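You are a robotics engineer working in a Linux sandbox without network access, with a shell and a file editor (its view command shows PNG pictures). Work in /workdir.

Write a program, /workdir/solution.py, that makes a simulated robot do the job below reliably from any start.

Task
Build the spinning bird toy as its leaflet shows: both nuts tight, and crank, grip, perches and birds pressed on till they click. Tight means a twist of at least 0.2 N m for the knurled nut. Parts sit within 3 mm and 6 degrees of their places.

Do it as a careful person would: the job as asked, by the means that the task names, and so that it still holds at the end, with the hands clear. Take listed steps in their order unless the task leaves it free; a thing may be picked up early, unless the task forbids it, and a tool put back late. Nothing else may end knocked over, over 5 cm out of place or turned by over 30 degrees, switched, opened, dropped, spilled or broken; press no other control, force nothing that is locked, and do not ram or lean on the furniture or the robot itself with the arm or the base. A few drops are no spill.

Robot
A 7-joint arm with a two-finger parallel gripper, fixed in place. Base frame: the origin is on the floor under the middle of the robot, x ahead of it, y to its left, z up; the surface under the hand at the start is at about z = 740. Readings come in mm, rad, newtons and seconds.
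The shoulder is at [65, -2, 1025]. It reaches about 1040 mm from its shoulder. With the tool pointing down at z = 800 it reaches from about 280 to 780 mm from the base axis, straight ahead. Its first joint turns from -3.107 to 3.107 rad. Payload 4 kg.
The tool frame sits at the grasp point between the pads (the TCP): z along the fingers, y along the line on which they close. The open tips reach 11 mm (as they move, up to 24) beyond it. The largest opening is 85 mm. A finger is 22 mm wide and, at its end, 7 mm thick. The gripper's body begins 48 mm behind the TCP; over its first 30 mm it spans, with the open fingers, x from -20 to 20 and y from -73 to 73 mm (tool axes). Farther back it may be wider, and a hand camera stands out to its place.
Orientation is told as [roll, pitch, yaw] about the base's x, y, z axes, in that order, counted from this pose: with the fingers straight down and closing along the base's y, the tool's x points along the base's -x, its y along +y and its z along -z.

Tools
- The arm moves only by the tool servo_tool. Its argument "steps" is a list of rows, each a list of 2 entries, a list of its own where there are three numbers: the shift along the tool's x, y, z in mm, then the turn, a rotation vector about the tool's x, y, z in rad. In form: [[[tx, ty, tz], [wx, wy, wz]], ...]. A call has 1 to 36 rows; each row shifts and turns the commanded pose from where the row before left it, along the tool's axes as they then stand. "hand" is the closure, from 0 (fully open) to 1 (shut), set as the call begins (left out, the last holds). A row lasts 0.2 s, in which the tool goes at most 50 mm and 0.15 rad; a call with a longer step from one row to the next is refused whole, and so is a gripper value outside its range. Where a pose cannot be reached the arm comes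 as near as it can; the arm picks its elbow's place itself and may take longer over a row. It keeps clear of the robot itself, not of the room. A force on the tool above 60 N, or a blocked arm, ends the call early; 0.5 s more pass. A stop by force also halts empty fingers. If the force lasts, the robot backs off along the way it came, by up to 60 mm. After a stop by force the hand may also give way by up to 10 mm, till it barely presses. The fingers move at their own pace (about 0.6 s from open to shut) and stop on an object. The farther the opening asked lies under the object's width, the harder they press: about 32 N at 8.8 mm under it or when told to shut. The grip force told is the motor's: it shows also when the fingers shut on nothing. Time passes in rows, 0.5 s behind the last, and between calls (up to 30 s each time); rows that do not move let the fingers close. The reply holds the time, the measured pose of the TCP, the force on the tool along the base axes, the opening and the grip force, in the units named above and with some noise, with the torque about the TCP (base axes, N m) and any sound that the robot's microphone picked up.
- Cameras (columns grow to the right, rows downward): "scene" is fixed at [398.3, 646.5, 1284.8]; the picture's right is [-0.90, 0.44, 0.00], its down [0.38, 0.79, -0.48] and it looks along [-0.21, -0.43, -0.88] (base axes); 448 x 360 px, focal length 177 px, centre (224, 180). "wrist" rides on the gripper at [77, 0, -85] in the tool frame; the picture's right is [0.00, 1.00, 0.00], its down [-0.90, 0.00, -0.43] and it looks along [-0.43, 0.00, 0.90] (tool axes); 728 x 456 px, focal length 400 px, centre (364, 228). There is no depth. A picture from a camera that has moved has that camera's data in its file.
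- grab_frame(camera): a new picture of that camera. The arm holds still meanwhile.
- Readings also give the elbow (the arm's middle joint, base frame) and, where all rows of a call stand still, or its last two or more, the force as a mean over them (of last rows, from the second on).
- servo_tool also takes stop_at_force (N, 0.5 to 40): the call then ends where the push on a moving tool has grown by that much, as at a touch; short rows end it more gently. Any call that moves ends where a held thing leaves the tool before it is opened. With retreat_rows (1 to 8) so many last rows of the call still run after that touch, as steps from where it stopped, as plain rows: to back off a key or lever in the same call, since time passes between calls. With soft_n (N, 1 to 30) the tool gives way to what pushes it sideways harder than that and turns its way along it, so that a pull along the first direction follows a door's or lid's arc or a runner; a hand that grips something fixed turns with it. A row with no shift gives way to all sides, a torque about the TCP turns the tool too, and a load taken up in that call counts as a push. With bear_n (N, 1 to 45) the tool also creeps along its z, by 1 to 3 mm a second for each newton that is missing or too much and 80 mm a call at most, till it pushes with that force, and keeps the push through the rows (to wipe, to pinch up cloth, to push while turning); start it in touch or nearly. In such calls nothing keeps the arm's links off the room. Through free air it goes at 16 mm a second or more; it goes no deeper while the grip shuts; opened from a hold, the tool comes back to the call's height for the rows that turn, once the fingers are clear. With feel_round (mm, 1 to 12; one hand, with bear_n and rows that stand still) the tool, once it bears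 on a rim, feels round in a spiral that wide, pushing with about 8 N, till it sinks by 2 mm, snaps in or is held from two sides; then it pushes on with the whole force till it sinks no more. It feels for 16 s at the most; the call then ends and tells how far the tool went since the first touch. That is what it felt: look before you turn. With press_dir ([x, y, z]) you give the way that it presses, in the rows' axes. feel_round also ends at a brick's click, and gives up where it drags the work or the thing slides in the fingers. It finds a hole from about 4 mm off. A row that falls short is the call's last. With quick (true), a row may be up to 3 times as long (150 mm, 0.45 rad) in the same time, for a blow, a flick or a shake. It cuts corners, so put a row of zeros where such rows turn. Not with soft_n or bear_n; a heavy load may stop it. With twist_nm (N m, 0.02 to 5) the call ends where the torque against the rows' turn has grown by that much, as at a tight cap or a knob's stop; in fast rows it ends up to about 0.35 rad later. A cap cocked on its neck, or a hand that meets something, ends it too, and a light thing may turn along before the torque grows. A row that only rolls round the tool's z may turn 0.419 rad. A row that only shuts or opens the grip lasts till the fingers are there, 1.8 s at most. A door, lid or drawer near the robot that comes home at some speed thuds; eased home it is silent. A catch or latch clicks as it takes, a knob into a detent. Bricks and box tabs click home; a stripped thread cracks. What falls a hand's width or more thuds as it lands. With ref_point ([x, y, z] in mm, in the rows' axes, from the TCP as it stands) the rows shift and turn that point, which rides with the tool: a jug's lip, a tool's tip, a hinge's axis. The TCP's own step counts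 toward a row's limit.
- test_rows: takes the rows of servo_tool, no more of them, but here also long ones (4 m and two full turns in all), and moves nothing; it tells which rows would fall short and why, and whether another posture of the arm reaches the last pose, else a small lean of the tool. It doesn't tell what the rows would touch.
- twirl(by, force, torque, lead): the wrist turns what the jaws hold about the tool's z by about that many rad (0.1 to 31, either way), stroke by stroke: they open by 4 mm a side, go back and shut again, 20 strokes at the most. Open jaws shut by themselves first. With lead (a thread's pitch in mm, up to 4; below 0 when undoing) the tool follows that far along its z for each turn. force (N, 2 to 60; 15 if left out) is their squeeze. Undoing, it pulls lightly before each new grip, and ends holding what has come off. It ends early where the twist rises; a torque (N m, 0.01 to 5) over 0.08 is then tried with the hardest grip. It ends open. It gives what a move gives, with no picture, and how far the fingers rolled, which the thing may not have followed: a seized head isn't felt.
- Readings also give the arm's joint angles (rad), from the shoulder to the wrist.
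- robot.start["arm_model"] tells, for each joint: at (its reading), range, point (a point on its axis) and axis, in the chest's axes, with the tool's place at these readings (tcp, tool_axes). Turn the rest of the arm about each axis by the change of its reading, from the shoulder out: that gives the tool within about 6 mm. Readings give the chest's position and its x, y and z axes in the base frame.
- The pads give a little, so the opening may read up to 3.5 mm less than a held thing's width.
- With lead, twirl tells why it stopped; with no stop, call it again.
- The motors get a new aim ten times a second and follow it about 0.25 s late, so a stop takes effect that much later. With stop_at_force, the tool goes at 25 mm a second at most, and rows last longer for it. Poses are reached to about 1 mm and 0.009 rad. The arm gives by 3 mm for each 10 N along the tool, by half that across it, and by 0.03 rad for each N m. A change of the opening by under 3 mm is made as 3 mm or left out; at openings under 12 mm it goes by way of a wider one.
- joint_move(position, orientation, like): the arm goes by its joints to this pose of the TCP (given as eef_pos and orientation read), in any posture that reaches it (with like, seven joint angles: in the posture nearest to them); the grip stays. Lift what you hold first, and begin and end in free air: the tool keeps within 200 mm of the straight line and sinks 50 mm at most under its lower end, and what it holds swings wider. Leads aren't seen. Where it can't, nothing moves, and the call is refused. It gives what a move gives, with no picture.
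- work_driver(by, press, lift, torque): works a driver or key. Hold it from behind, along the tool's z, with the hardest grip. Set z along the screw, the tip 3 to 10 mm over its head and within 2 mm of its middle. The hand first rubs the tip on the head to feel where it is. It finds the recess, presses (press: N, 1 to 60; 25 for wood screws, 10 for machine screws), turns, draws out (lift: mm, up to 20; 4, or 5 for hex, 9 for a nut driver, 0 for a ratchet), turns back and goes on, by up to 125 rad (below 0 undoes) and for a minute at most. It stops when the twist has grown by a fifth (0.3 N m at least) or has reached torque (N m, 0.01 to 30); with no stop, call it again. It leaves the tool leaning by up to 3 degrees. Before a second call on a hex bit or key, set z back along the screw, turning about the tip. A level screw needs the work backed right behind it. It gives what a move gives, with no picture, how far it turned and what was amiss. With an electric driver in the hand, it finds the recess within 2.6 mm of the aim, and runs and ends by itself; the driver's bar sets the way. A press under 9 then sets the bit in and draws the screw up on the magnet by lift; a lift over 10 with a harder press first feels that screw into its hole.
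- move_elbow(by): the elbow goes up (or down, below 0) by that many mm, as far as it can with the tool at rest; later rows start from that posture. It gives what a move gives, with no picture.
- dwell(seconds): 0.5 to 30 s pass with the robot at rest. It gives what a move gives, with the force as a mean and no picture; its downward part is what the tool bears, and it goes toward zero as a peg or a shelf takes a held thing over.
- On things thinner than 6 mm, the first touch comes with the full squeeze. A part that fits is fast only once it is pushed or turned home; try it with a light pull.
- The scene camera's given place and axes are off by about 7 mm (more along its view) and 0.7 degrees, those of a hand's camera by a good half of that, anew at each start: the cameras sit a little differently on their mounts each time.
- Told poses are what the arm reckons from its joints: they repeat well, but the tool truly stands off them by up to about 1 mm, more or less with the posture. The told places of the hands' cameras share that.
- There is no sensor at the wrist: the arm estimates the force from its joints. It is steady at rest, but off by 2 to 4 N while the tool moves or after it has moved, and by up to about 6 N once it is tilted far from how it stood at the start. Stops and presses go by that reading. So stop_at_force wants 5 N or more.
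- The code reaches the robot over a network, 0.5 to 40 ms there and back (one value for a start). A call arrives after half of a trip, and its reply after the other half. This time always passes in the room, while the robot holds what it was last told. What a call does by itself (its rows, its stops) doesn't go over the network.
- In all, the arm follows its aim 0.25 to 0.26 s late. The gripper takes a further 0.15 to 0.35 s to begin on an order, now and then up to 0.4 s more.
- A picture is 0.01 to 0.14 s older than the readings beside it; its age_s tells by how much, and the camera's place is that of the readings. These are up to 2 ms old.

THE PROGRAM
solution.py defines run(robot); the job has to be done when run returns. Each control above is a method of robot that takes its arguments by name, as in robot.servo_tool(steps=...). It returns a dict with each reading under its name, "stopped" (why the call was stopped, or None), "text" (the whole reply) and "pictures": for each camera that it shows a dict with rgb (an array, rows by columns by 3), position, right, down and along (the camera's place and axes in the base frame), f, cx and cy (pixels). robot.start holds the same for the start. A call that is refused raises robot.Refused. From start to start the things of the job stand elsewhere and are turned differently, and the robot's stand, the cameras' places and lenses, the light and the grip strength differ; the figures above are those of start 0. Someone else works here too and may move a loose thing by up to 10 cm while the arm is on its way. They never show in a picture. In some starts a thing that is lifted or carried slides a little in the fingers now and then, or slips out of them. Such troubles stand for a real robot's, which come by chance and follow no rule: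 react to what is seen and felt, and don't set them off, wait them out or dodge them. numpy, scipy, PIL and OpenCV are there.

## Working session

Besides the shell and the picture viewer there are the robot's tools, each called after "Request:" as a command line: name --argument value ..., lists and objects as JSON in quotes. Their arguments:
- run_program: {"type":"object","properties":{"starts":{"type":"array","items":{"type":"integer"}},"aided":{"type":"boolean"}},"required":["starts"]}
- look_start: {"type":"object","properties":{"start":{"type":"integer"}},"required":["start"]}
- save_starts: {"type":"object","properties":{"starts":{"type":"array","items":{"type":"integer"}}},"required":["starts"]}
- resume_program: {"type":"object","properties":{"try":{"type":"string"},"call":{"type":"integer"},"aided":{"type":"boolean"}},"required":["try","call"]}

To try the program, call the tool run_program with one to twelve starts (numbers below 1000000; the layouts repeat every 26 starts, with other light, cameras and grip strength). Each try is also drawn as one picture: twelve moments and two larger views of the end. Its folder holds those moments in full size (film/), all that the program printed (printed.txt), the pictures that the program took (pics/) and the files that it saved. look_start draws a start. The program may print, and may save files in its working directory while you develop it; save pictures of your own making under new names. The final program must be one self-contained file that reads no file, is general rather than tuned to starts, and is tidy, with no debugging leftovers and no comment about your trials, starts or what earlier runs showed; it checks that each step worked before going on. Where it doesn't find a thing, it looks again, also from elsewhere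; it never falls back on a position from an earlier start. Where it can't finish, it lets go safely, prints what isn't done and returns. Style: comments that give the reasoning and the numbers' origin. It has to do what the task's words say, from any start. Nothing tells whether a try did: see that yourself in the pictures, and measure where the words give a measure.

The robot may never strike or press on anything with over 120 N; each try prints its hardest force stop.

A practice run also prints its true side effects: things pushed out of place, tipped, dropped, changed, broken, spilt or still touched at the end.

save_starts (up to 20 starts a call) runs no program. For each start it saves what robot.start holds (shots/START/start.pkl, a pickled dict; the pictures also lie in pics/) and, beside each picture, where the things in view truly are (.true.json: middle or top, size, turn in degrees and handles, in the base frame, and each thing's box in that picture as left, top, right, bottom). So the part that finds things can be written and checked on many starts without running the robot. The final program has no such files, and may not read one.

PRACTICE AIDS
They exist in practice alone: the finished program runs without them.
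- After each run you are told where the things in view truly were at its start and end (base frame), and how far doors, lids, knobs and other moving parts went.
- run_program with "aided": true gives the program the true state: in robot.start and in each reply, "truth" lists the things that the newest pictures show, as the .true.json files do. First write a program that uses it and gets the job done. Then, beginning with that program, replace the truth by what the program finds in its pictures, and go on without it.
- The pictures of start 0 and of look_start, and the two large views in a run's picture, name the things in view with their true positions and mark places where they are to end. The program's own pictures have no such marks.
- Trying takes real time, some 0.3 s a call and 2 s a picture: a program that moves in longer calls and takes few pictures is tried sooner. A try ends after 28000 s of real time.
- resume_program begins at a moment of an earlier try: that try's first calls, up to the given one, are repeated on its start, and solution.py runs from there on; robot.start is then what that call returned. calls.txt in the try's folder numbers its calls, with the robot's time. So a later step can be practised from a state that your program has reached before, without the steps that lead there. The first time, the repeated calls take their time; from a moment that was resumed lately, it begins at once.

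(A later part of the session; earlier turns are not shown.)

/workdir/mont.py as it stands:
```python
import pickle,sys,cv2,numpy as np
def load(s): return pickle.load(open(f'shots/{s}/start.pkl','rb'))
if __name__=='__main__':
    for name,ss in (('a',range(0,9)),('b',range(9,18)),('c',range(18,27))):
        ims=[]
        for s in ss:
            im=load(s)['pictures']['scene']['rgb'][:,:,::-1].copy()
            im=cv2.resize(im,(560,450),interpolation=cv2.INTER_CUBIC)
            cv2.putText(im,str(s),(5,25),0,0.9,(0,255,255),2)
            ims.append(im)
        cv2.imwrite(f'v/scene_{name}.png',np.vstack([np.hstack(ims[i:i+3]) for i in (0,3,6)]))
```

View /workdir/v/scene_a.png

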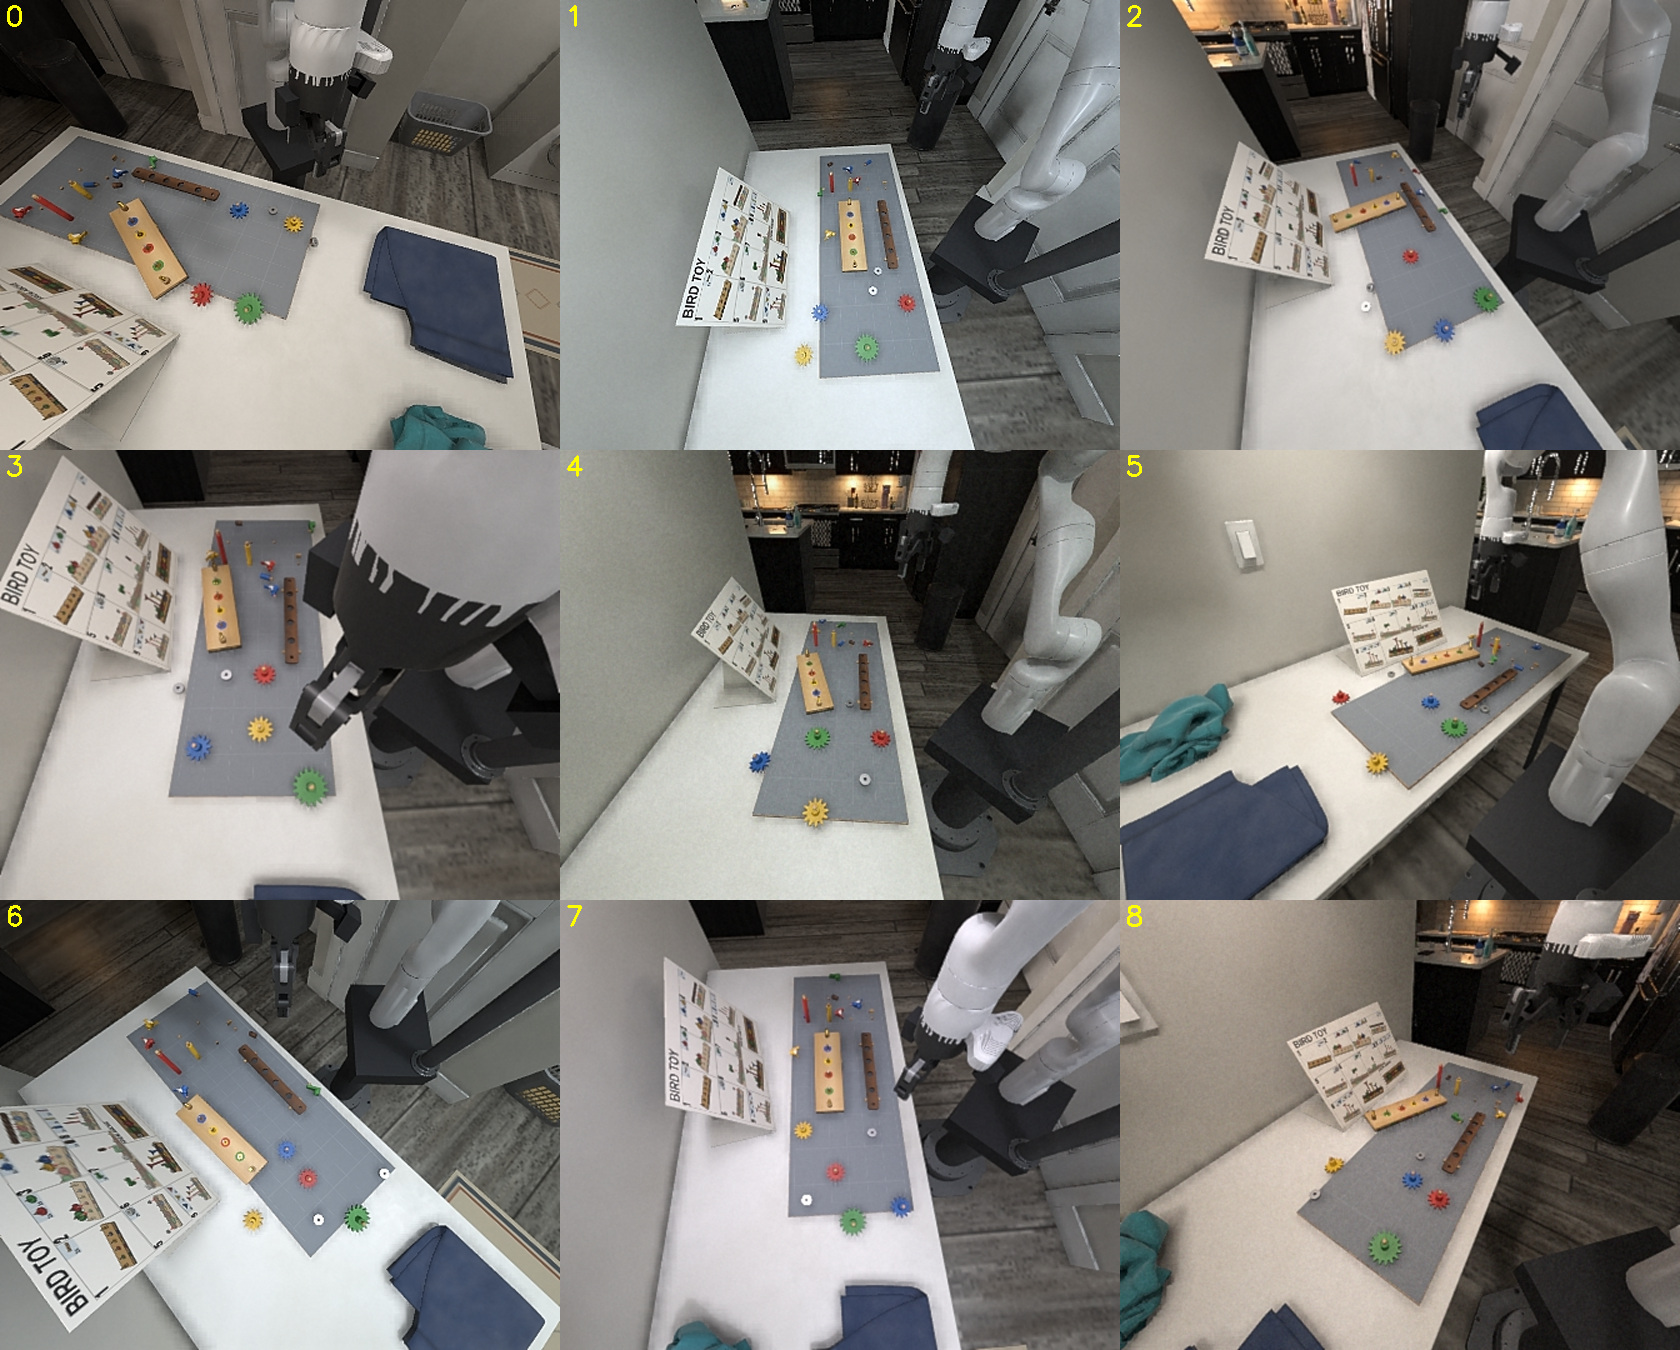

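View /workdir/v/scene_b.png

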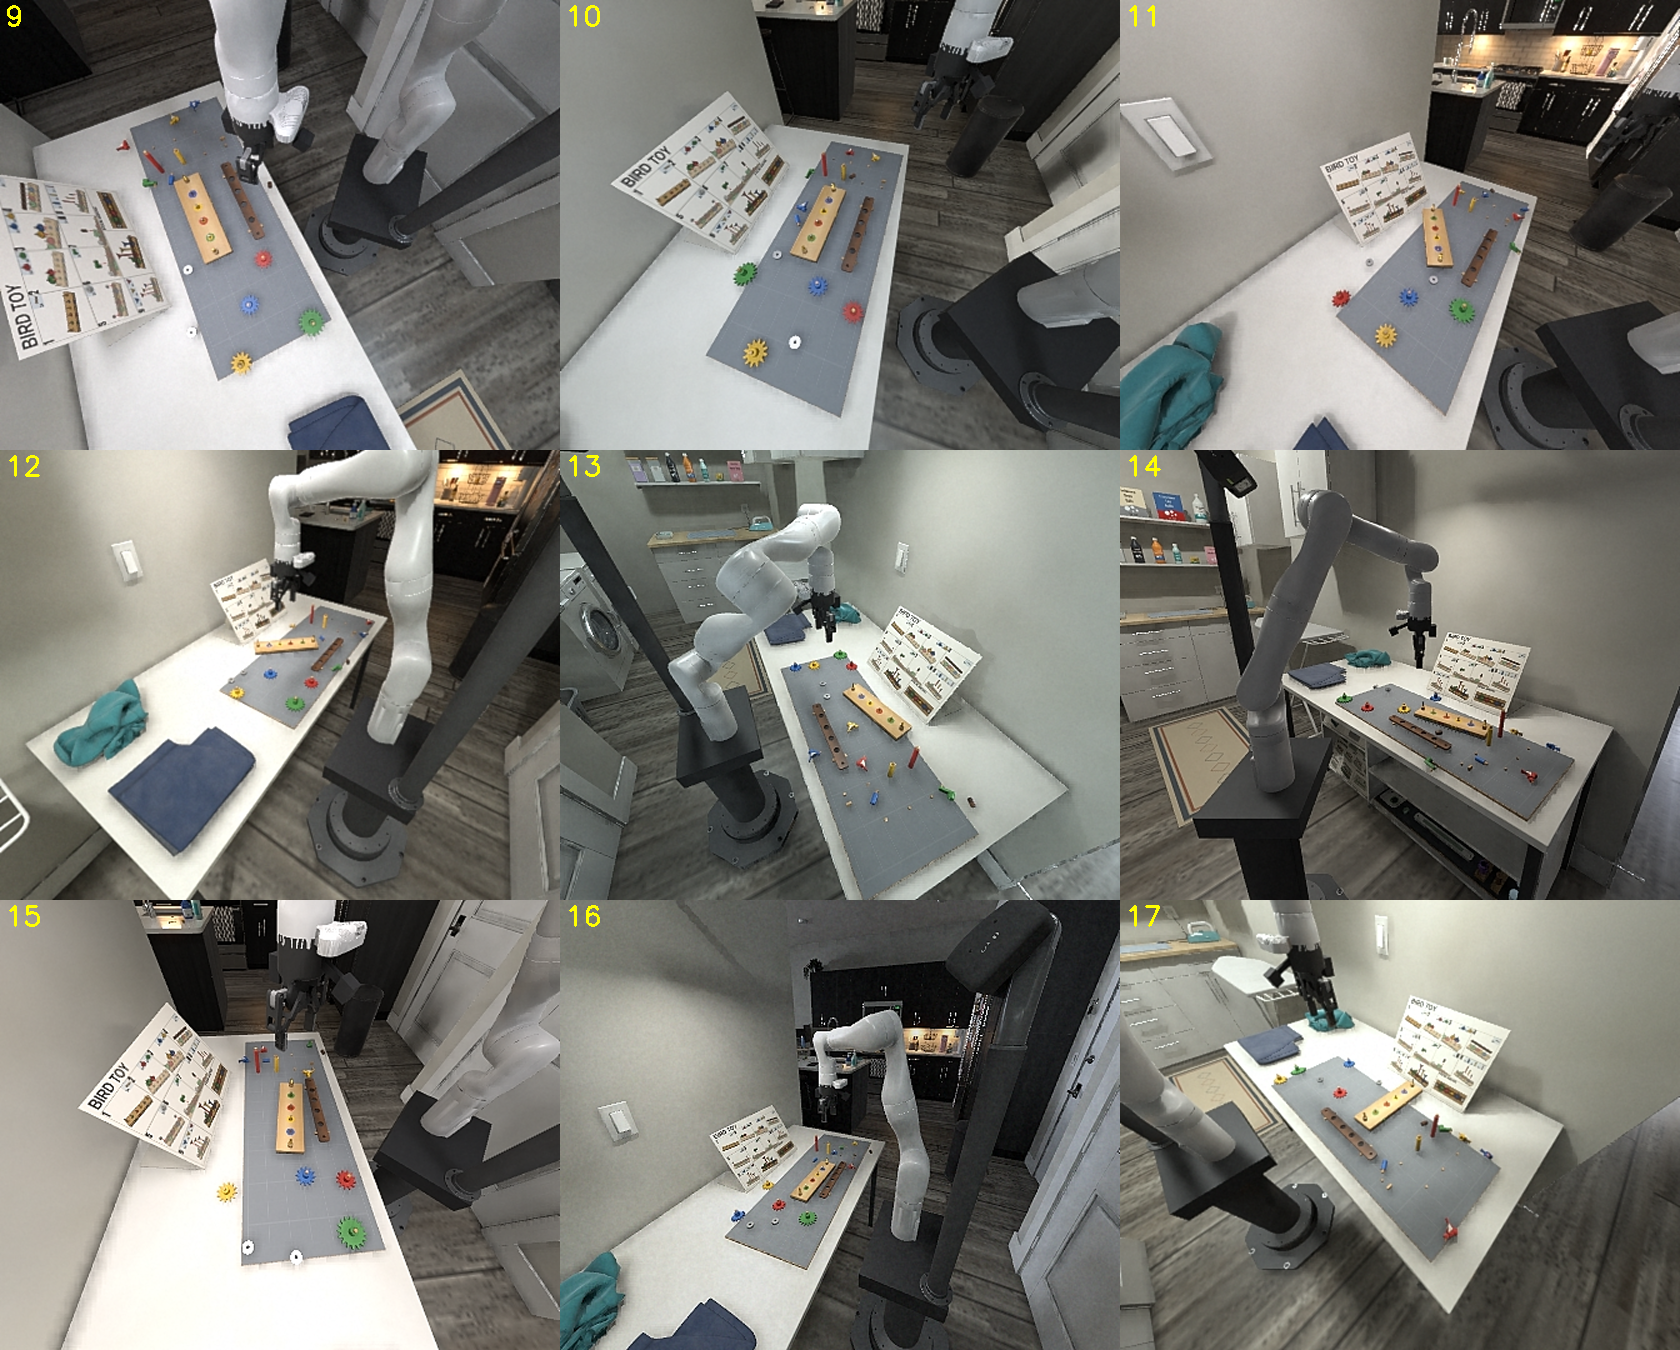

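View /workdir/v/scene_c.png

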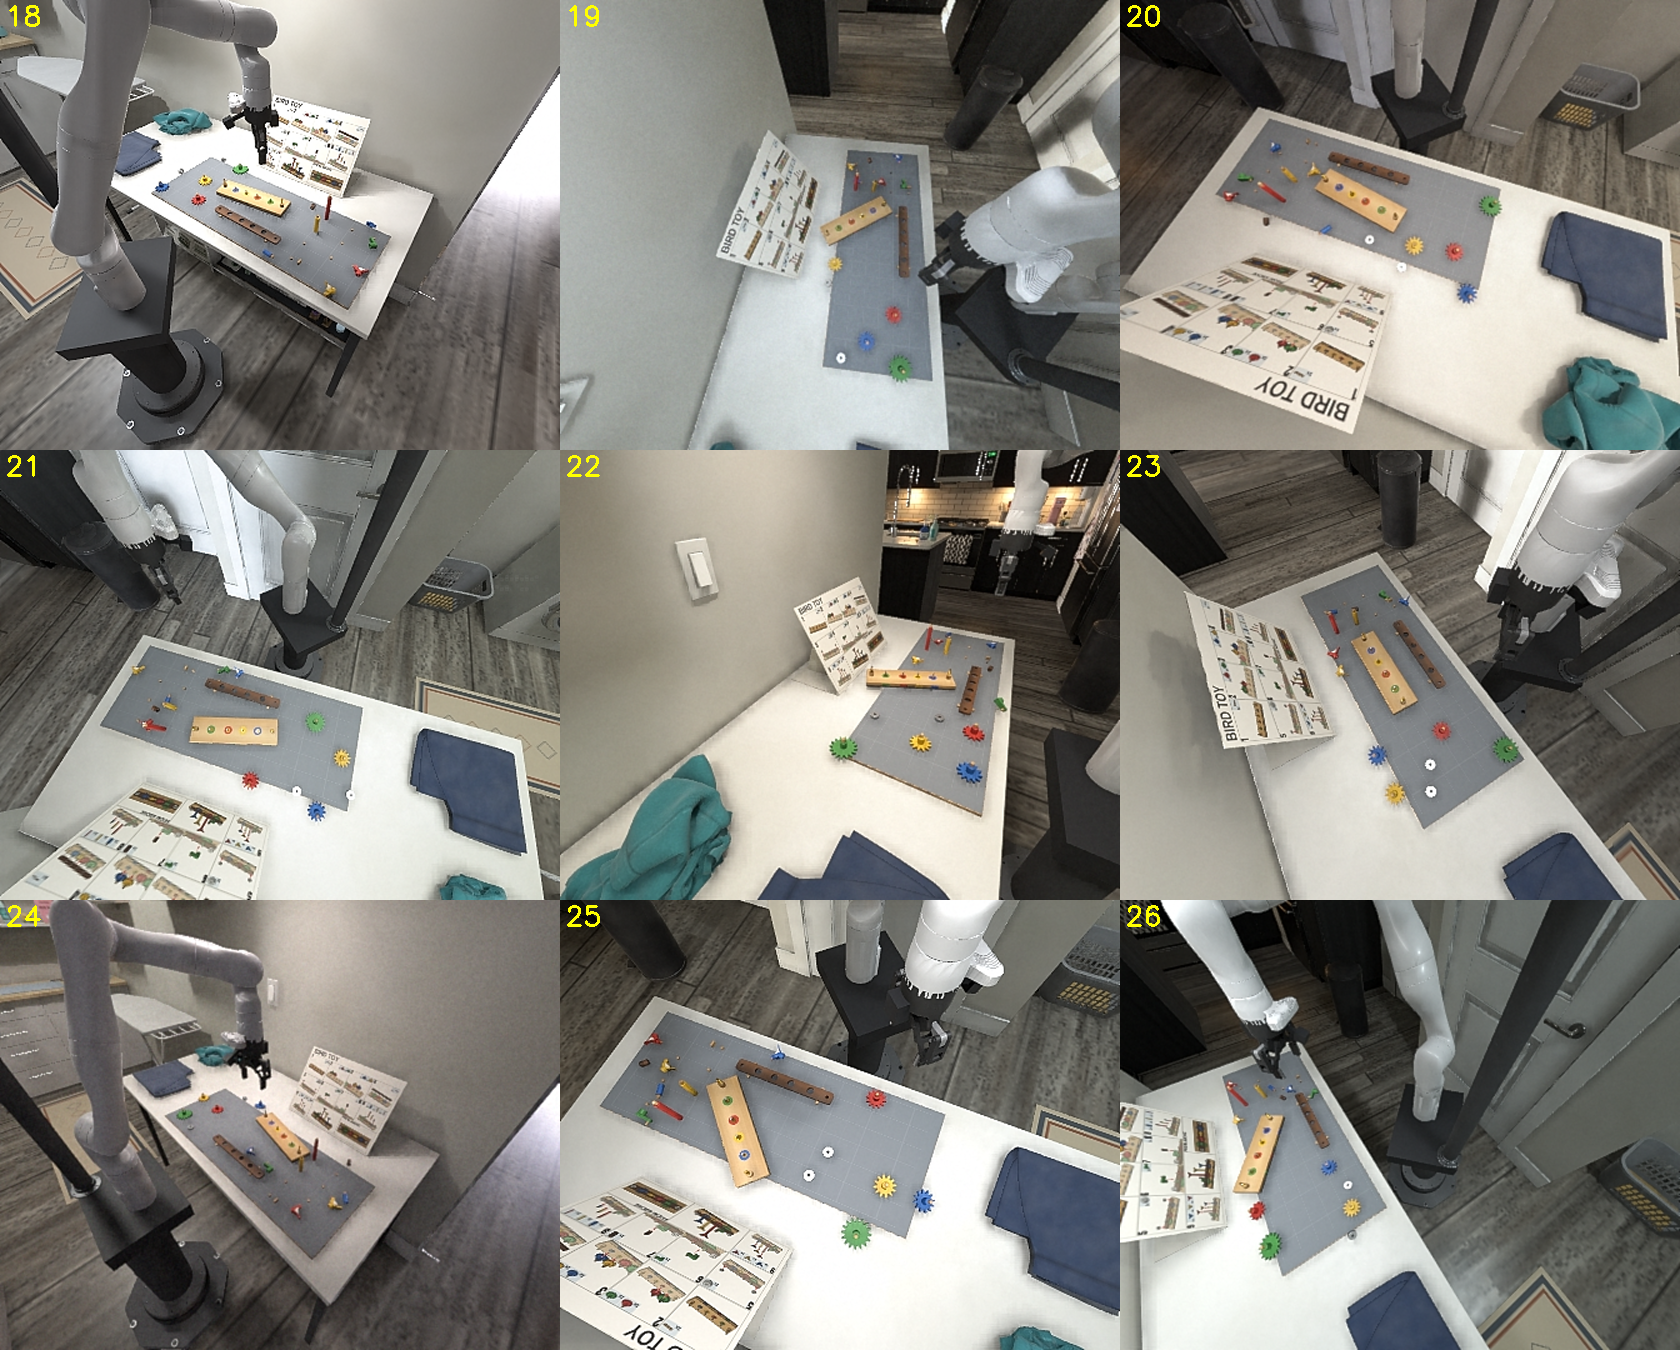

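```bash
cd /workdir; cat > tab.py <<'E'
import json,pickle,collections,numpy as np
T=collections.defaultdict(list)
for s in list(range(26))+[26,27,52,78]:
    th=[]
    for c in ('scene','wrist'):
        for t in json.load(open(f'shots/{s}/pics/000_{c}.true.json'))['things']:
            if not any(u['name']==t['name'] and u['centre']==t['centre'] for u in th): th.append(t)
    for t in th: T[t['name']].append((s,t))
for n,l in T.items():
    print(n, l[0][1]['size'], set(tuple(t['size']) for s,t in l), set(k for s,t in l for k in t))
    print('   ',' | '.join(f"{s}:{int(t['centre'][0])},{int(t['centre'][1])},{int(t['centre'][2])} y{int(t['yaw'])} t{t['tilt']}" for s,t in l))
for s in range(26):
    d=pickle.load(open(f'shots/{s}/start.pkl','rb'))
    print(s,d['eef_pos'],d['joint angles'],d['chest position'],d['pictures']['wrist']['f'],d['pictures']['wrist']['rgb'].shape)
E
python3 tab.py
```

```text
toy base [286.0, 84.0, 56.0] {(286.0, 84.0, 56.0)} {'foot_top_z', 'box', 'yaw', 'size', 'centre', 'tilt', 'name'}
    0:590,301,778 y-78 t0 | 1:430,359,778 y-46 t0 | 2:703,246,776 y-130 t1 | 3:649,274,778 y143 t0 | 4:554,324,778 y153 t0 | 5:603,-204,778 y74 t0 | 6:562,426,778 y-42 t0 | 7:541,337,778 y-46 t0 | 8:675,334,778 y-72 t0 | 9:535,337,778 y-45 t0 | 10:570,374,778 y-48 t0 | 11:513,417,778 y168 t0 | 12:571,-221,776 y41 t1 | 13:594,-158,778 y104 t0 | 14:597,301,778 y-36 t0 | 15:453,294,778 y127 t0 | 16:491,-112,778 y-92 t0 | 17:583,-246,776 y3 t1 | 18:457,344,778 y141 t0 | 19:622,266,776 y-99 t1 | 20:403,375,778 y-55 t0 | 21:499,377,778 y150 t0 | 22:577,-144,776 y-158 t1 | 23:533,334,778 y-45 t0 | 24:580,-112,778 y77 t0 | 25:561,360,778 y90 t0 | 26:590,301,778 y-78 t0 | 27:430,359,778 y-46 t0 | 52:590,301,778 y-78 t0 | 78:590,301,778 y-77 t0
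green gear [71.0, 71.0, 37.0] {(71.0, 71.0, 37.0)} {'foot_top_z', 'box', 'yaw', 'size', 'centre', 'tilt', 'name'}
    0:419,562,767 y93 t15 | 1:165,609,768 y-77 t0 | 2:239,400,768 y106 t0 | 3:180,461,768 y145 t0 | 4:363,449,768 y105 t0 | 5:354,29,768 y-140 t0 | 6:186,631,765 y-134 t12 | 7:195,630,765 y103 t11 | 8:248,487,768 y-165 t0 | 9:133,516,768 y-63 t0 | 10:520,644,765 y-163 t11 | 11:232,432,768 y168 t0 | 12:353,62,768 y-57 t0 | 13:626,226,768 y-41 t0 | 14:155,507,768 y63 t0 | 15:126,477,768 y146 t0 | 16:410,98,768 y74 t0 | 17:435,204,766 y-91 t13 | 18:428,554,768 y-44 t0 | 19:168,469,768 y-128 t0 | 20:44,564,768 y-22 t0 | 21:246,480,768 y-110 t0 | 22:629,223,768 y-160 t0 | 23:135,478,768 y-156 t0 | 24:367,288,768 y128 t0 | 25:382,707,764 y152 t9 | 26:419,562,767 y93 t15 | 27:165,609,768 y-77 t0 | 52:419,562,767 y93 t15 | 78:419,562,767 y93 t15
red gear [55.0, 55.0, 37.0] {(55.0, 55.0, 37.0)} {'foot_top_z', 'box', 'yaw', 'size', 'centre', 'tilt', 'name'}
    0:507,485,765 y142 t16 | 1:145,432,768 y143 t0 | 2:483,361,768 y-100 t0 | 3:416,343,768 y129 t0 | 4:248,322,768 y-57 t0 | 5:672,182,758 y152 t0 | 6:318,531,768 y134 t0 | 7:314,562,768 y130 t0 | 8:329,341,768 y50 t0 | 9:313,398,768 y-142 t0 | 10:281,429,768 y70 t0 | 11:330,762,763 y68 t12 | 12:356,-66,768 y-34 t0 | 13:637,121,768 y78 t0 | 14:267,418,768 y136 t0 | 15:199,371,768 y142 t0 | 16:553,86,768 y-102 t0 | 17:481,-59,768 y-96 t0 | 18:252,376,768 y-36 t0 | 19:285,384,768 y-57 t0 | 20:219,640,768 y-9 t0 | 21:522,540,766 y135 t19 | 22:352,15,768 y13 t0 | 23:317,473,768 y100 t0 | 24:494,218,768 y-168 t0 | 25:199,419,768 y-158 t0 | 26:507,485,765 y142 t16 | 27:145,432,768 y143 t0 | 52:507,485,765 y142 t16 | 78:507,485,765 y142 t16
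yellow gear [55.0, 55.0, 37.0] {(55.0, 55.0, 37.0)} {'foot_top_z', 'box', 'yaw', 'size', 'centre', 'tilt', 'name'}
    0:222,412,768 y48 t0 | 1:289,742,758 y-94 t0 | 2:431,598,768 y-129 t0 | 3:332,445,768 y68 t0 | 4:222,562,768 y-125 t0 | 5:402,255,765 y-120 t16 | 6:462,642,758 y159 t0 | 7:464,533,768 y-28 t0 | 8:492,588,764 y104 t12 | 9:274,667,768 y-76 t0 | 10:318,667,768 y-158 t0 | 11:206,646,768 y85 t0 | 12:556,137,768 y-4 t0 | 13:479,199,768 y163 t0 | 14:419,405,768 y55 t0 | 15:427,602,758 y-173 t0 | 16:683,-5,758 y-43 t0 | 17:349,189,768 y-1 t0 | 18:277,495,768 y157 t0 | 19:537,436,768 y104 t0 | 20:316,575,768 y91 t0 | 21:231,618,768 y-29 t0 | 22:465,117,768 y-177 t0 | 23:406,665,764 y-156 t12 | 24:497,343,768 y-118 t0 | 25:274,634,768 y-19 t0 | 26:222,412,768 y48 t0 | 27:289,742,758 y-94 t0 | 52:222,412,768 y48 t0 | 78:222,412,768 y48 t0
blue gear [55.0, 55.0, 37.0] {(55.0, 55.0, 37.0)} {'foot_top_z', 'box', 'yaw', 'size', 'centre', 'tilt', 'name'}
    0:340,305,768 y-156 t0 | 1:329,630,768 y-166 t0 | 2:327,523,768 y-86 t0 | 3:402,559,768 y-133 t0 | 4:408,600,764 y-129 t13 | 5:466,1,768 y-146 t0 | 6:377,456,768 y-67 t0 | 7:125,519,768 y162 t0 | 8:395,389,768 y-122 t0 | 9:306,528,768 y-97 t0 | 10:383,477,768 y-50 t0 | 11:294,568,768 y-44 t0 | 12:517,-21,768 y25 t0 | 13:395,222,768 y88 t0 | 14:567,539,758 y102 t0 | 15:290,434,768 y64 t0 | 16:672,192,764 y179 t13 | 17:629,84,768 y69 t0 | 18:107,484,768 y35 t0 | 19:282,504,768 y-27 t0 | 20:246,756,764 y162 t13 | 21:383,706,763 y87 t11 | 22:344,150,768 y1 t0 | 23:478,586,764 y-140 t14 | 24:662,111,763 y65 t11 | 25:200,704,765 y-49 t15 | 26:340,305,768 y-156 t0 | 27:329,630,768 y-166 t0 | 52:340,305,768 y-156 t0 | 78:340,305,768 y-156 t0
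gear bridge [282.0, 34.0, 8.0] {(282.0, 34.0, 8.0)} {'foot_top_z', 'box', 'yaw', 'size', 'centre', 'tilt', 'name'}
    0:478,139,761 y-45 t0 | 1:337,269,761 y-46 t0 | 2:549,139,761 y-45 t0 | 3:479,174,761 y-48 t0 | 4:442,186,761 y-44 t0 | 5:386,-190,761 y-90 t0 | 6:427,242,761 y-46 t0 | 7:447,247,761 y-46 t0 | 8:497,195,761 y-45 t0 | 9:443,245,761 y-45 t0 | 10:474,287,761 y-48 t0 | 11:395,291,761 y-47 t0 | 12:384,-275,761 y-90 t0 | 13:392,-181,761 y-92 t0 | 14:465,230,761 y-47 t0 | 15:407,209,761 y-45 t0 | 16:412,-159,761 y-88 t0 | 17:386,-240,761 y-90 t0 | 18:418,209,761 y-46 t0 | 19:451,177,761 y-44 t0 | 20:337,280,761 y-45 t0 | 21:425,268,761 y-45 t0 | 22:386,-190,761 y-90 t0 | 23:441,242,761 y-45 t0 | 24:386,-77,761 y-89 t0 | 25:407,280,761 y-45 t0 | 26:478,139,761 y-45 t0 | 27:337,269,761 y-46 t0 | 52:478,139,761 y-45 t0 | 78:478,139,761 y-45 t0
knurled nut [26.0, 26.0, 14.0] {(26.0, 26.0, 14.0)} {'foot_top_z', 'box', 'yaw', 'size', 'centre', 'tilt', 'name'}
    0:200,482,751 y72 t46 | 0:255,350,757 y-168 t0 | 1:247,474,757 y-173 t0 | 1:273,411,757 y-12 t0 | 2:552,502,751 y130 t50 | 2:538,554,747 y37 t0 | 3:479,407,757 y132 t0 | 3:543,503,747 y-35 t0 | 4:198,437,757 y-15 t0 | 4:390,303,757 y-91 t0 | 5:663,-14,747 y94 t0 | 5:339,-89,757 y25 t0 | 6:292,632,757 y129 t0 | 6:113,512,757 y157 t0 | 7:308,410,757 y-60 t0 | 7:322,667,757 y-95 t0 | 8:464,348,757 y-113 t0 | 8:402,632,757 y-128 t0 | 9:426,643,747 y-139 t0 | 9:503,498,757 y56 t0 | 10:291,580,757 y26 t0 | 10:521,541,757 y56 t0 | 11:438,671,747 y83 t0 | 11:331,483,757 y10 t0 | 12:610,35,757 y16 t0 | 12:619,98,757 y32 t0 | 13:455,-17,757 y120 t0 | 13:467,62,757 y118 t0 | 15:197,600,757 y99 t0 | 15:291,655,757 y20 t0 | 16:587,213,757 y-52 t0 | 16:512,163,757 y164 t0 | 17:467,67,757 y-146 t0 | 17:633,-120,757 y-76 t0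 | 19:298,593,757 y-64 t0 | 19:498,494,749 y23 t13 | 20:375,614,747 y-151 t0 | 20:426,505,757 y-22 t0 | 21:268,714,757 y172 t0 | 21:406,629,757 y-45 t0 | 22:443,4,757 y40 t0 | 22:606,79,757 y-40 t0 | 23:315,634,757 y57 t0 | 23:330,571,757 y-82 t0 | 24:644,209,750 y-147 t40 | 25:370,506,757 y180 t0 | 25:433,541,757 y-118 t0 | 26:200,482,751 y72 t46 | 26:255,350,757 y-168 t0 | 27:247,474,757 y-173 t0 | 27:273,411,757 y-12 t0 | 52:200,482,751 y72 t46 | 52:255,350,757 y-168 t0 | 78:200,482,751 y72 t46 | 78:255,350,757 y-168 t0
green crank [44.0, 18.0, 31.0] {(44.0, 18.0, 31.0)} {'foot_top_z', 'box', 'yaw', 'size', 'centre', 'tilt', 'name'}
    0:521,23,758 y95 t90 | 1:653,291,758 y-43 t90 | 2:445,124,757 y57 t83 | 3:672,-157,758 y142 t90 | 4:781,-7,758 y98 t90 | 5:475,-338,758 y124 t90 | 6:301,272,758 y-17 t90 | 7:800,12,758 y41 t90 | 8:593,183,758 y-146 t90 | 9:741,290,758 y-150 t90 | 10:797,315,753 y123 t116 | 11:399,155,754 y-122 t90 | 12:314,-202,758 y72 t90 | 13:620,-507,758 y127 t90 | 14:494,57,751 y-54 t124 | 15:640,-92,758 y-45 t90 | 16:489,-453,758 y-69 t90 | 17:629,-467,758 y-44 t90 | 18:816,48,758 y90 t90 | 19:629,-6,758 y-30 t90 | 20:710,145,758 y164 t90 | 21:450,153,758 y3 t90 | 22:296,-149,754 y143 t78 | 23:615,40,758 y164 t90 | 24:432,-198,758 y92 t90 | 25:775,236,758 y130 t90 | 26:521,23,758 y95 t90 | 27:653,291,758 y-43 t90 | 52:521,23,758 y95 t90 | 78:521,23,758 y95 t90
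crank grip [16.0, 16.0, 24.0] {(16.0, 16.0, 24.0)} {'foot_top_z', 'box', 'yaw', 'size', 'centre', 'tilt', 'name'}
    0:632,68,758 y74 t90 | 1:732,147,758 y72 t90 | 2:763,48,758 y153 t90 | 4:639,57,758 y102 t90 | 5:487,-285,758 y64 t90 | 6:492,92,758 y66 t90 | 8:839,120,758 y39 t90 | 9:377,166,752 y-137 t180 | 10:694,178,758 y14 t90 | 11:748,48,758 y93 t90 | 13:669,-556,748 y161 t90 | 14:541,224,758 y100 t90 | 15:569,-93,748 y-125 t90 | 17:600,-398,758 y-109 t90 | 18:672,258,758 y148 t90 | 20:691,313,748 y168 t90 | 22:342,-352,758 y169 t90 | 23:698,125,758 y116 t90 | 24:669,-381,748 y-62 t90 | 25:747,76,758 y94 t90 | 26:632,68,758 y74 t90 | 27:732,147,758 y72 t90 | 52:632,68,758 y74 t90
red perch [15.0, 15.0, 110.0] {(15.0, 15.0, 110.0)} {'foot_top_z', 'box', 'yaw', 'size', 'centre', 'tilt', 'name'}
    0:764,128,805 y-45 t0 | 1:623,254,805 y-46 t0 | 2:835,128,805 y-45 t0 | 3:764,149,805 y-48 t0 | 4:729,179,805 y-44 t0 | 5:581,-400,805 y-90 t0 | 6:713,225,805 y-46 t0 | 7:733,230,805 y-46 t0 | 8:784,184,805 y-45 t0 | 9:729,234,805 y-45 t0 | 10:759,262,805 y-48 t0 | 11:681,272,805 y-47 t0 | 12:580,-484,805 y-90 t0 | 13:579,-398,805 y-92 t0 | 14:751,209,805 y-47 t0 | 15:694,199,805 y-45 t0 | 16:614,-362,805 y-88 t0 | 17:581,-450,805 y-90 t0 | 18:704,191,805 y-46 t0 | 19:737,172,805 y-44 t0 | 20:623,269,805 y-45 t0 | 21:711,256,805 y-45 t0 | 22:581,-400,805 y-90 t0 | 23:727,232,805 y-45 t0 | 24:584,-284,805 y-89 t0 | 25:694,269,805 y-45 t0 | 26:764,128,805 y-45 t0 | 27:623,254,805 y-46 t0 | 52:764,128,805 y-45 t0
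red bird [46.0, 18.0, 32.0] {(46.0, 18.0, 32.0)} {'foot_top_z', 'box', 'yaw', 'size', 'centre', 'tilt', 'name'}
    0:878,53,759 y-11 t87 | 1:576,149,759 y-56 t87 | 2:631,-78,751 y-31 t120 | 3:658,69,759 y176 t87 | 4:586,15,759 y14 t87 | 5:525,-437,759 y162 t87 | 6:821,128,759 y124 t87 | 7:667,138,759 y-46 t87 | 8:654,-86,756 y146 t57 | 9:902,190,749 y-103 t87 | 10:825,106,759 y118 t87 | 11:546,46,759 y46 t87 | 13:442,-332,759 y71 t87 | 14:764,1,759 y-74 t87 | 16:366,-281,759 y-46 t87 | 17:389,-659,759 y-145 t87 | 18:732,-54,759 y148 t87 | 20:766,188,759 y-27 t87 | 21:754,213,759 y116 t87 | 22:553,-473,759 y-95 t87 | 23:702,314,759 y51 t87 | 24:376,-387,759 y43 t87 | 25:709,11,759 y166 t87 | 26:878,53,759 y-11 t87 | 27:576,149,759 y-56 t87 | 52:878,53,759 y-11 t87
yellow perch [15.0, 15.0, 75.0] {(15.0, 15.0, 75.0)} {'foot_top_z', 'box', 'yaw', 'size', 'centre', 'tilt', 'name'}
    0:711,75,787 y-45 t0 | 1:569,201,787 y-46 t0 | 2:782,75,787 y-45 t0 | 3:708,99,787 y-48 t0 | 4:676,125,787 y-44 t0 | 5:506,-400,787 y-90 t0 | 6:659,173,787 y-46 t0 | 7:679,178,787 y-46 t0 | 8:730,131,787 y-45 t0 | 9:676,181,787 y-45 t0 | 10:704,211,787 y-48 t0 | 11:627,221,787 y-47 t0 | 13:504,-395,787 y-92 t0 | 14:696,158,787 y-47 t0 | 15:641,146,787 y-45 t0 | 16:540,-365,787 y-88 t0 | 17:506,-450,787 y-90 t0 | 18:649,139,787 y-46 t0 | 19:685,118,787 y-44 t0 | 20:570,216,787 y-45 t0 | 21:658,203,787 y-45 t0 | 22:506,-400,787 y-90 t0 | 23:674,179,787 y-45 t0 | 24:509,-285,787 y-89 t0 | 25:641,216,787 y-45 t0 | 26:711,75,787 y-45 t0 | 27:569,201,787 y-46 t0 | 52:711,75,787 y-45 t0
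yellow bird [46.0, 18.0, 32.0] {(46.0, 18.0, 32.0)} {'foot_top_z', 'box', 'yaw', 'size', 'centre', 'tilt', 'name'}
    0:747,204,759 y-11 t87 | 1:492,420,759 y-101 t87 | 3:820,160,759 y-101 t87 | 4:823,120,759 y-104 t87 | 5:646,-452,754 y-35 t74 | 6:824,62,759 y-6 t87 | 7:670,357,759 y-42 t87 | 8:585,33,759 y151 t87 | 9:785,34,759 y126 t87 | 10:742,36,759 y144 t87 | 12:644,-404,751 y-53 t87 | 13:474,-191,759 y16 t87 | 14:817,239,751 y138 t121 | 15:526,79,759 y47 t87 | 16:432,-524,759 y88 t87 | 17:647,-531,752 y84 t124 | 18:622,-95,759 y-107 t87 | 19:838,109,759 y51 t87 | 20:499,210,759 y52 t87 | 21:734,-2,759 y-25 t87 | 22:588,-280,759 y-7 t87 | 23:656,375,758 y-34 t85 | 24:477,-453,759 y79 t87 | 25:689,115,759 y-62 t87 | 26:747,204,759 y-11 t87 | 27:492,420,759 y-101 t87 | 52:747,204,759 y-11 t87 | 78:747,204,759 y-11 t87
blue perch [15.0, 15.0, 40.0] {(15.0, 15.0, 40.0)} {'foot_top_z', 'box', 'yaw', 'size', 'centre', 'tilt', 'name'}
    0:700,33,757 y65 t90 | 1:608,32,757 y78 t90 | 2:918,-19,757 y-85 t90 | 3:627,109,757 y-164 t90 | 4:663,91,757 y15 t90 | 5:393,-366,757 y-16 t90 | 6:697,-62,757 y85 t90 | 9:684,251,757 y-46 t90 | 11:588,-20,757 y-6 t90 | 12:458,-372,757 y-121 t90 | 13:428,-433,757 y35 t90 | 14:648,66,757 y40 t90 | 16:574,-260,757 y86 t90 | 17:387,-423,757 y125 t90 | 18:473,63,757 y40 t90 | 19:760,140,757 y-114 t90 | 20:536,420,757 y93 t90 | 21:669,166,757 y143 t90 | 22:532,-569,757 y165 t90 | 23:776,160,757 y117 t90 | 24:526,-460,757 y-39 t90 | 25:725,178,757 y-26 t90 | 26:700,33,757 y65 t90 | 27:608,32,757 y78 t90 | 52:700,33,757 y65 t90
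blue bird [46.0, 18.0, 32.0] {(46.0, 18.0, 32.0)} {'foot_top_z', 'box', 'yaw', 'size', 'centre', 'tilt', 'name'}
    0:621,24,759 y-36 t87 | 1:648,117,759 y-170 t87 | 2:557,66,759 y-51 t87 | 3:584,133,759 y173 t87 | 4:866,39,759 y-57 t87 | 6:692,287,759 y157 t87 | 7:646,59,759 y74 t87 | 8:727,-26,759 y-69 t87 | 9:743,-43,759 y-84 t87 | 10:650,402,759 y96 t87 | 11:720,101,759 y150 t87 | 13:312,-238,759 y21 t87 | 14:900,142,755 y96 t110 | 15:785,189,759 y-136 t87 | 16:507,-377,759 y94 t87 | 17:646,-614,753 y-129 t60 | 18:846,127,758 y71 t100 | 19:746,-86,759 y175 t87 | 20:593,62,759 y76 t87 | 21:402,185,759 y78 t87 | 22:349,-552,759 y35 t87 | 23:533,42,759 y47 t87 | 24:434,-98,759 y66 t87 | 25:392,192,759 y48 t87 | 26:621,24,759 y-36 t87 | 27:648,117,759 y-170 t87 | 52:621,24,759 y-36 t87 | 78:621,24,759 y-36 t87
grey work board [860.0, 330.0, 23.0] {(860.0, 330.0, 23.0)} {'foot_top_z', 'box', 'yaw', 'size', 'centre', 'tilt', 'name'}
    2:609,199,751 y-45 t0 | 5:471,-190,751 y-90 t0 | 7:509,306,751 y-46 t0 | 8:558,255,751 y-45 t0 | 10:537,344,751 y-48 t0 | 12:469,-275,751 y-90 t0 | 14:527,288,751 y-47 t0 | 15:467,269,751 y-45 t0 | 16:497,-156,751 y-88 t0 | 18:479,268,751 y-46 t0 | 19:509,238,751 y-44 t0 | 21:485,328,751 y-45 t0 | 24:471,-76,751 y-89 t0 | 78:538,199,751 y-45 t0
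bird toy leaflet [420.0, 193.0, 265.0] {(420.0, 193.0, 265.0)} {'foot_top_z', 'box', 'yaw', 'size', 'centre', 'tilt', 'name'}
    15:728,491,873 y-53 t0 | 18:717,514,873 y-44 t0
0 [215.2, 406.2, 1004.1] [1.171, 0.34, -0.045, 1.583, 0.016, 1.22, 1.923] [0.1, 0.1, 1024.7] 399.5 (456, 728, 3)
1 [440.0, -29.3, 1065.6] [2.084, -0.733, 1.365, 1.628, 0.719, 1.663, 2.435] [0.1, 0.0, 1025.0] 399.5 (456, 728, 3)
2 [464.5, 55.0, 1089.6] [-0.682, 0.569, -1.421, 1.424, 0.56, 1.613, 2.459] [0.2, -0.1, 1024.7] 399.5 (456, 728, 3)
3 [232.5, 396.5, 1073.3] [1.131, 0.295, -0.038, 1.419, 0.01, 1.429, 1.972] [0.0, 0.0, 1024.7] 399.5 (456, 728, 3)
4 [459.8, -3.7, 1077.6] [2.224, -0.785, 1.347, 1.539, 0.777, 1.751, 2.351] [-0.0, -0.0, 1024.9] 399.5 (456, 728, 3)
5 [490.9, -234.3, 1030.9] [-0.087, 0.494, 0.686, 1.346, -0.311, 1.407, -2.379] [0.0, -0.1, 1024.9] 399.5 (456, 728, 3)
6 [395.3, 184.3, 1000.8] [-0.035, 0.297, -0.691, 1.735, 0.204, 1.182, 2.429] [-0.0, 0.1, 1024.9] 399.5 (456, 728, 3)
7 [276.2, 367.4, 1040.4] [1.031, 0.293, -0.003, 1.527, 0.0, 1.321, 2.105] [0.0, 0.1, 1024.8] 399.5 (456, 728, 3)
8 [406.1, 174.4, 1095.3] [-0.112, 0.251, -0.75, 1.482, 0.171, 1.477, 2.501] [0.0, -0.1, 1024.9] 399.5 (456, 728, 3)
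9 [354.5, 247.9, 1017.9] [0.501, 0.229, -0.243, 1.7, 0.058, 1.22, 2.384] [-0.1, 0.0, 1024.7] 399.5 (456, 728, 3)
10 [541.4, 45.1, 1012.8] [-0.435, 0.607, -0.934, 1.372, 0.485, 1.4, 2.649] [0.1, 0.1, 1024.9] 399.5 (456, 728, 3)
11 [443.3, -27.9, 1068.2] [2.084, -0.698, 1.407, 1.614, 0.691, 1.641, 2.471] [-0.1, -0.2, 1025.0] 399.5 (456, 728, 3)
12 [489.9, -75.2, 1044.9] [0.201, 0.332, 0.532, 1.497, -0.169, 1.36, -2.798] [0.0, -0.0, 1024.7] 399.5 (456, 728, 3)
13 [459.7, -1.4, 1046.6] [2.236, -0.855, 1.33, 1.621, 0.834, 1.717, 2.279] [0.0, 0.1, 1024.9] 399.5 (456, 728, 3)
14 [463.3, 248.2, 1014.3] [0.237, 0.468, -0.492, 1.414, 0.222, 1.316, 2.4] [0.0, -0.1, 1024.7] 399.5 (456, 728, 3)
15 [434.6, 326.4, 1064.5] [0.672, 0.454, -0.07, 1.211, 0.031, 1.477, 2.403] [0.1, -0.0, 1024.8] 399.5 (456, 728, 3)
16 [448.9, -186.9, 1068.3] [0.065, 0.333, 0.738, 1.457, -0.223, 1.436, -2.466] [-0.0, -0.1, 1024.7] 399.5 (456, 728, 3)
17 [472.0, -107.3, 1059.5] [0.19, 0.305, 0.621, 1.497, -0.178, 1.396, -2.702] [-0.1, 0.0, 1024.9] 399.5 (456, 728, 3)
18 [483.1, 248.2, 1010.0] [0.257, 0.504, -0.449, 1.361, 0.218, 1.325, 2.433] [0.0, 0.0, 1024.8] 399.5 (456, 728, 3)
19 [354.7, 292.5, 1066.5] [0.735, 0.257, -0.059, 1.494, 0.016, 1.393, 2.347] [-0.1, 0.0, 1024.7] 399.5 (456, 728, 3)
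20 [454.5, 67.7, 1079.3] [-0.593, 0.405, -1.129, 1.482, 0.367, 1.484, 2.606] [-0.1, 0.0, 1024.8] 399.5 (456, 728, 3)
21 [460.0, 6.7, 1032.3] [-0.822, 0.84, -1.714, 1.602, 0.834, 1.655, 2.272] [0.0, -0.1, 1024.7] 399.5 (456, 728, 3)
22 [388.1, -280.9, 1057.6] [-0.592, 0.295, 0.166, 1.471, -0.049, 1.379, -2.379] [-0.0, 0.0, 1024.7] 399.5 (456, 728, 3)
23 [282.1, 362.8, 1095.8] [1.051, 0.267, 0.045, 1.384, -0.014, 1.489, 2.138] [-0.2, 0.1, 1024.9] 399.5 (456, 728, 3)
24 [487.5, -76.5, 1033.6] [0.312, 0.354, 0.7, 1.538, -0.232, 1.335, -2.73] [0.1, -0.1, 1024.7] 399.5 (456, 728, 3)
25 [172.8, 426.2, 1015.3] [1.272, 0.344, -0.051, 1.538, 0.017, 1.26, 1.815] [0.1, -0.1, 1024.6] 399.5 (456, 728, 3)
```

```bash
cd /workdir; cat > solution.py <<'E'
import numpy as np, os, sys, pickle
from scipy.spatial.transform import Rotation as Rot
R0=np.diag([-1.,1,-1])
CAM=np.array([77.,0,-85]); 
def Rz(a): return Rot.from_euler('z',a).as_matrix()
class A:
    def __init__(s,r): s.r=r; s.last=r.start
    def pose(s): return np.array(s.last['eef_pos']), Rot.from_euler('xyz',s.last['orientation']).as_matrix()@R0
    def go(s,p,R,**k):
        p0,Ra=s.pose(); rv=Rot.from_matrix(Ra.T@R).as_rotvec()
        n=int(max(1,np.ceil(np.linalg.norm(p-p0)/40),np.ceil(np.linalg.norm(rv)/0.14)))
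        rows=[]
        for i in range(n):
            Ri=Ra@Rot.from_rotvec(rv*i/n).as_matrix()
            rows.append([list(Ri.T@(p-p0)/n),list(rv/n)])
        s.last=s.r.servo_tool(steps=rows,**k); print(s.last['text'], list(s.last['pictures'])); print('want',p)
def run(robot):
    print(os.getcwd(), os.listdir('.'), os.path.exists('/workdir/mont.py'), __file__, sys.version, [x for x in dir(robot) if x[0]!='_'])
    a=A(robot)
    yaw=np.radians(46)
    f=np.array([np.cos(yaw),np.sin(yaw),0]); l=np.array([-f[1],f[0],0]); up=np.array([0,0,1.])
    c=np.array([717,514,873.])
    def view(target,pitch,dist,yaw=yaw):
        R=Rz(yaw)@Rot.from_euler('y',-pitch).as_matrix()@R0
        along=R@np.array([-.431,0,.902])
        cam=target-along*dist
        a.go(cam-R@CAM,R)
        r=robot.grab_frame(camera='wrist'); print(r['text'])
    view(c,np.radians(25),380)
    upl=up*0.82+f*0.57
    for v in (80,-10,-95):
        for u in (130,0,-130):
            view(c+l*u+upl*v,np.radians(25),190)
E
```

```text
(no output)
```

Request:
run_program --starts '[18]' --aided true

```text
start 18: the program ran to its end; ended at 18 s after 20 calls; force stops 0; side effects: none; picture: runs/004_start18/film.png
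truly, at the start (base frame, mm): toy base middle [457.0, 344.0, 778.0], turned 141.0 degrees; green gear middle [428.0, 554.0, 768.0], turned -44.0 degrees; red gear middle [252.0, 376.0, 768.0], turned -36.0 degrees; yellow gear middle [277.0, 495.0, 768.0], turned 157.0 degrees; blue gear middle [107.0, 484.0, 768.0], turned 35.0 degrees; gear bridge middle [418.0, 209.0, 761.0], turned -46.0 degrees; green crank middle [816.0, 48.0, 758.0], turned 90.0 degrees; crank grip middle [672.0, 258.0, 758.0], turned 148.0 degrees; red perch middle [704.0, 191.0, 805.0], turned -46.0 degrees; red bird middle [732.0, -54.0, 759.0], turned 148.0 degrees; yellow perch middle [649.0, 139.0, 787.0], turned -46.0 degrees; yellow bird middle [622.0, -95.0, 759.0], turned -107.0 degrees; blue perch middle [473.0, 63.0, 757.0], turned 40.0 degrees; blue bird middle [846.0, 127.0, 758.0], turned 71.0 degrees; grey work board middle [479.0, 268.0, 751.0], turned -46.0 degrees; bird toy leaflet middle [717.0, 514.0, 873.0], turned -44.0 degrees
truly, at the end (base frame, mm): toy base middle [457.0, 344.0, 778.0], turned 141.0 degrees; green gear middle [428.0, 554.0, 768.0], turned -44.0 degrees; yellow gear middle [277.0, 495.0, 768.0], turned 157.0 degrees; gear bridge middle [418.0, 209.0, 761.0], turned -46.0 degrees; green crank middle [816.0, 48.0, 758.0], turned 90.0 degrees; red perch middle [704.0, 191.0, 805.0], turned -46.0 degrees; red bird middle [732.0, -54.0, 759.0], turned 148.0 degrees; yellow perch middle [649.0, 139.0, 787.0], turned -46.0 degrees; yellow bird middle [622.0, -95.0, 759.0], turned -107.0 degrees; blue perch middle [473.0, 63.0, 757.0], turned 40.0 degrees; blue bird middle [846.0, 127.0, 758.0], turned 71.0 degrees; bird toy leaflet middle [717.0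, 514.0, 873.0], turned -44.0 degrees; grey work board middle [479.0, 268.0, 751.0], turned -46.0 degrees
 [684.9, 481.4, 941.9]
orientation: [0.0, -0.433, 0.805]
ft_force: [0.0, 0.2, -1.1]
torque: [0.08, -0.06, -0.13]
grip_width: 85.1
grip_force: 0.2
joint angles: [0.353, 1.361, -1.82, 0.691, 1.737, 1.47, 2.899]
elbow: [449.9, 129.0, 1118.0]
joints allow a turn about the tool's z of: [5.934, -0.175]
chest position: [0.0, 0.0, 1024.8]
chest axes: [[1.0, -0.0001, 0.0], [0.0001, 1.0, 0.0], [0.0, 0.0, 1.0]] []
want [684.60279347 480.45171055 941.02026334]
taken
time: 13.1
eef_pos: [736.8, 429.2, 940.9]
orientation: [0.002, -0.44, 0.801]
ft_force: [-0.1, -1.5, 1.3]
torque: [0.08, 0.12, -0.03]
grip_width: 85.1
grip_force: 0.0
joint angles: [0.288, 1.358, -1.808, 0.583, 1.682, 1.44, 3.063]
elbow: [457.2, 104.2, 1120.1]
out of reach, approached as far as the arm can: row 3 (row 3: joint 7 at its end (1 is at the shoulder); short by 24.0 mm and 0.0 rad)
joints allow a turn about the tool's z of: [6.109, 0.0]
chest position: [0.0, 0.0, 1024.8]
chest axes: [[1.0, -0.0001, 0.0], [0.0001, 1.0, 0.0], [0.0, 0.0, 1.0]] []
want [778.11696751 390.1461224  941.02026334]
taken
time: 15.0
eef_pos: [557.0, 535.7, 870.8]
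orientation: [0.0, -0.441, 0.801]
ft_force: [1.1, -0.4, 0.6]
torque: [0.01, 0.03, -0.04]
grip_width: 85.1
grip_force: 0.1
joint angles: [0.354, 1.433, -1.707, 1.162, 1.789, 1.417, 2.414]
elbow: [453.8, 133.1, 1088.9]
joints allow a turn about the tool's z of: [5.934, -0.524]
chest position: [0.0, 0.0, 1024.8]
chest axes: [[1.0, 0.0001, 0.0], [-0.0001, 1.0, 0.0], [0.0, 0.0, 1.0]] []
want [557.43242138 535.90528539 871.32026334]
taken
time: 16.5
eef_pos: [651.4, 445.6, 871.5]
orientation: [-0.001, -0.433, 0.803]
ft_force: [0.6, 0.3, -0.2]
torque: [-0.14, 0.14, -0.08]
grip_width: 85.1
grip_force: 0.0
joint angles: [0.173, 1.452, -1.745, 1.091, 1.74, 1.395, 2.672]
elbow: [473.1, 59.0, 1081.1]
joints allow a turn about the tool's z of: [6.109, -0.349]
chest position: [0.0, 0.0, 1024.8]
chest axes: [[1.0, -0.0001, 0.0], [0.0001, 1.0, 0.0], [0.0, 0.0, 1.0]] []
want [650.94659542 445.59969723 871.32026334]
taken
time: 17.9
eef_pos: [744.1, 356.0, 871.6]
orientation: [0.003, -0.431, 0.805]
ft_force: [1.9, -0.2, 0.1]
torque: [-0.16, 0.23, 0.02]
grip_width: 85.1
grip_force: 0.1
joint angles: [0.065, 1.464, -1.777, 0.878, 1.679, 1.37, 2.998]
elbow: [478.1, 14.2, 1076.0]
joints allow a turn about the tool's z of: [6.109, 0.0]
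chest position: [0.0, 0.0, 1024.8]
chest axes: [[1.0, 0.0, 0.0], [0.0, 1.0, 0.0], [0.0, 0.0, 1.0]] []
want [744.46076946 355.29410907 871.32026334]
taken
```

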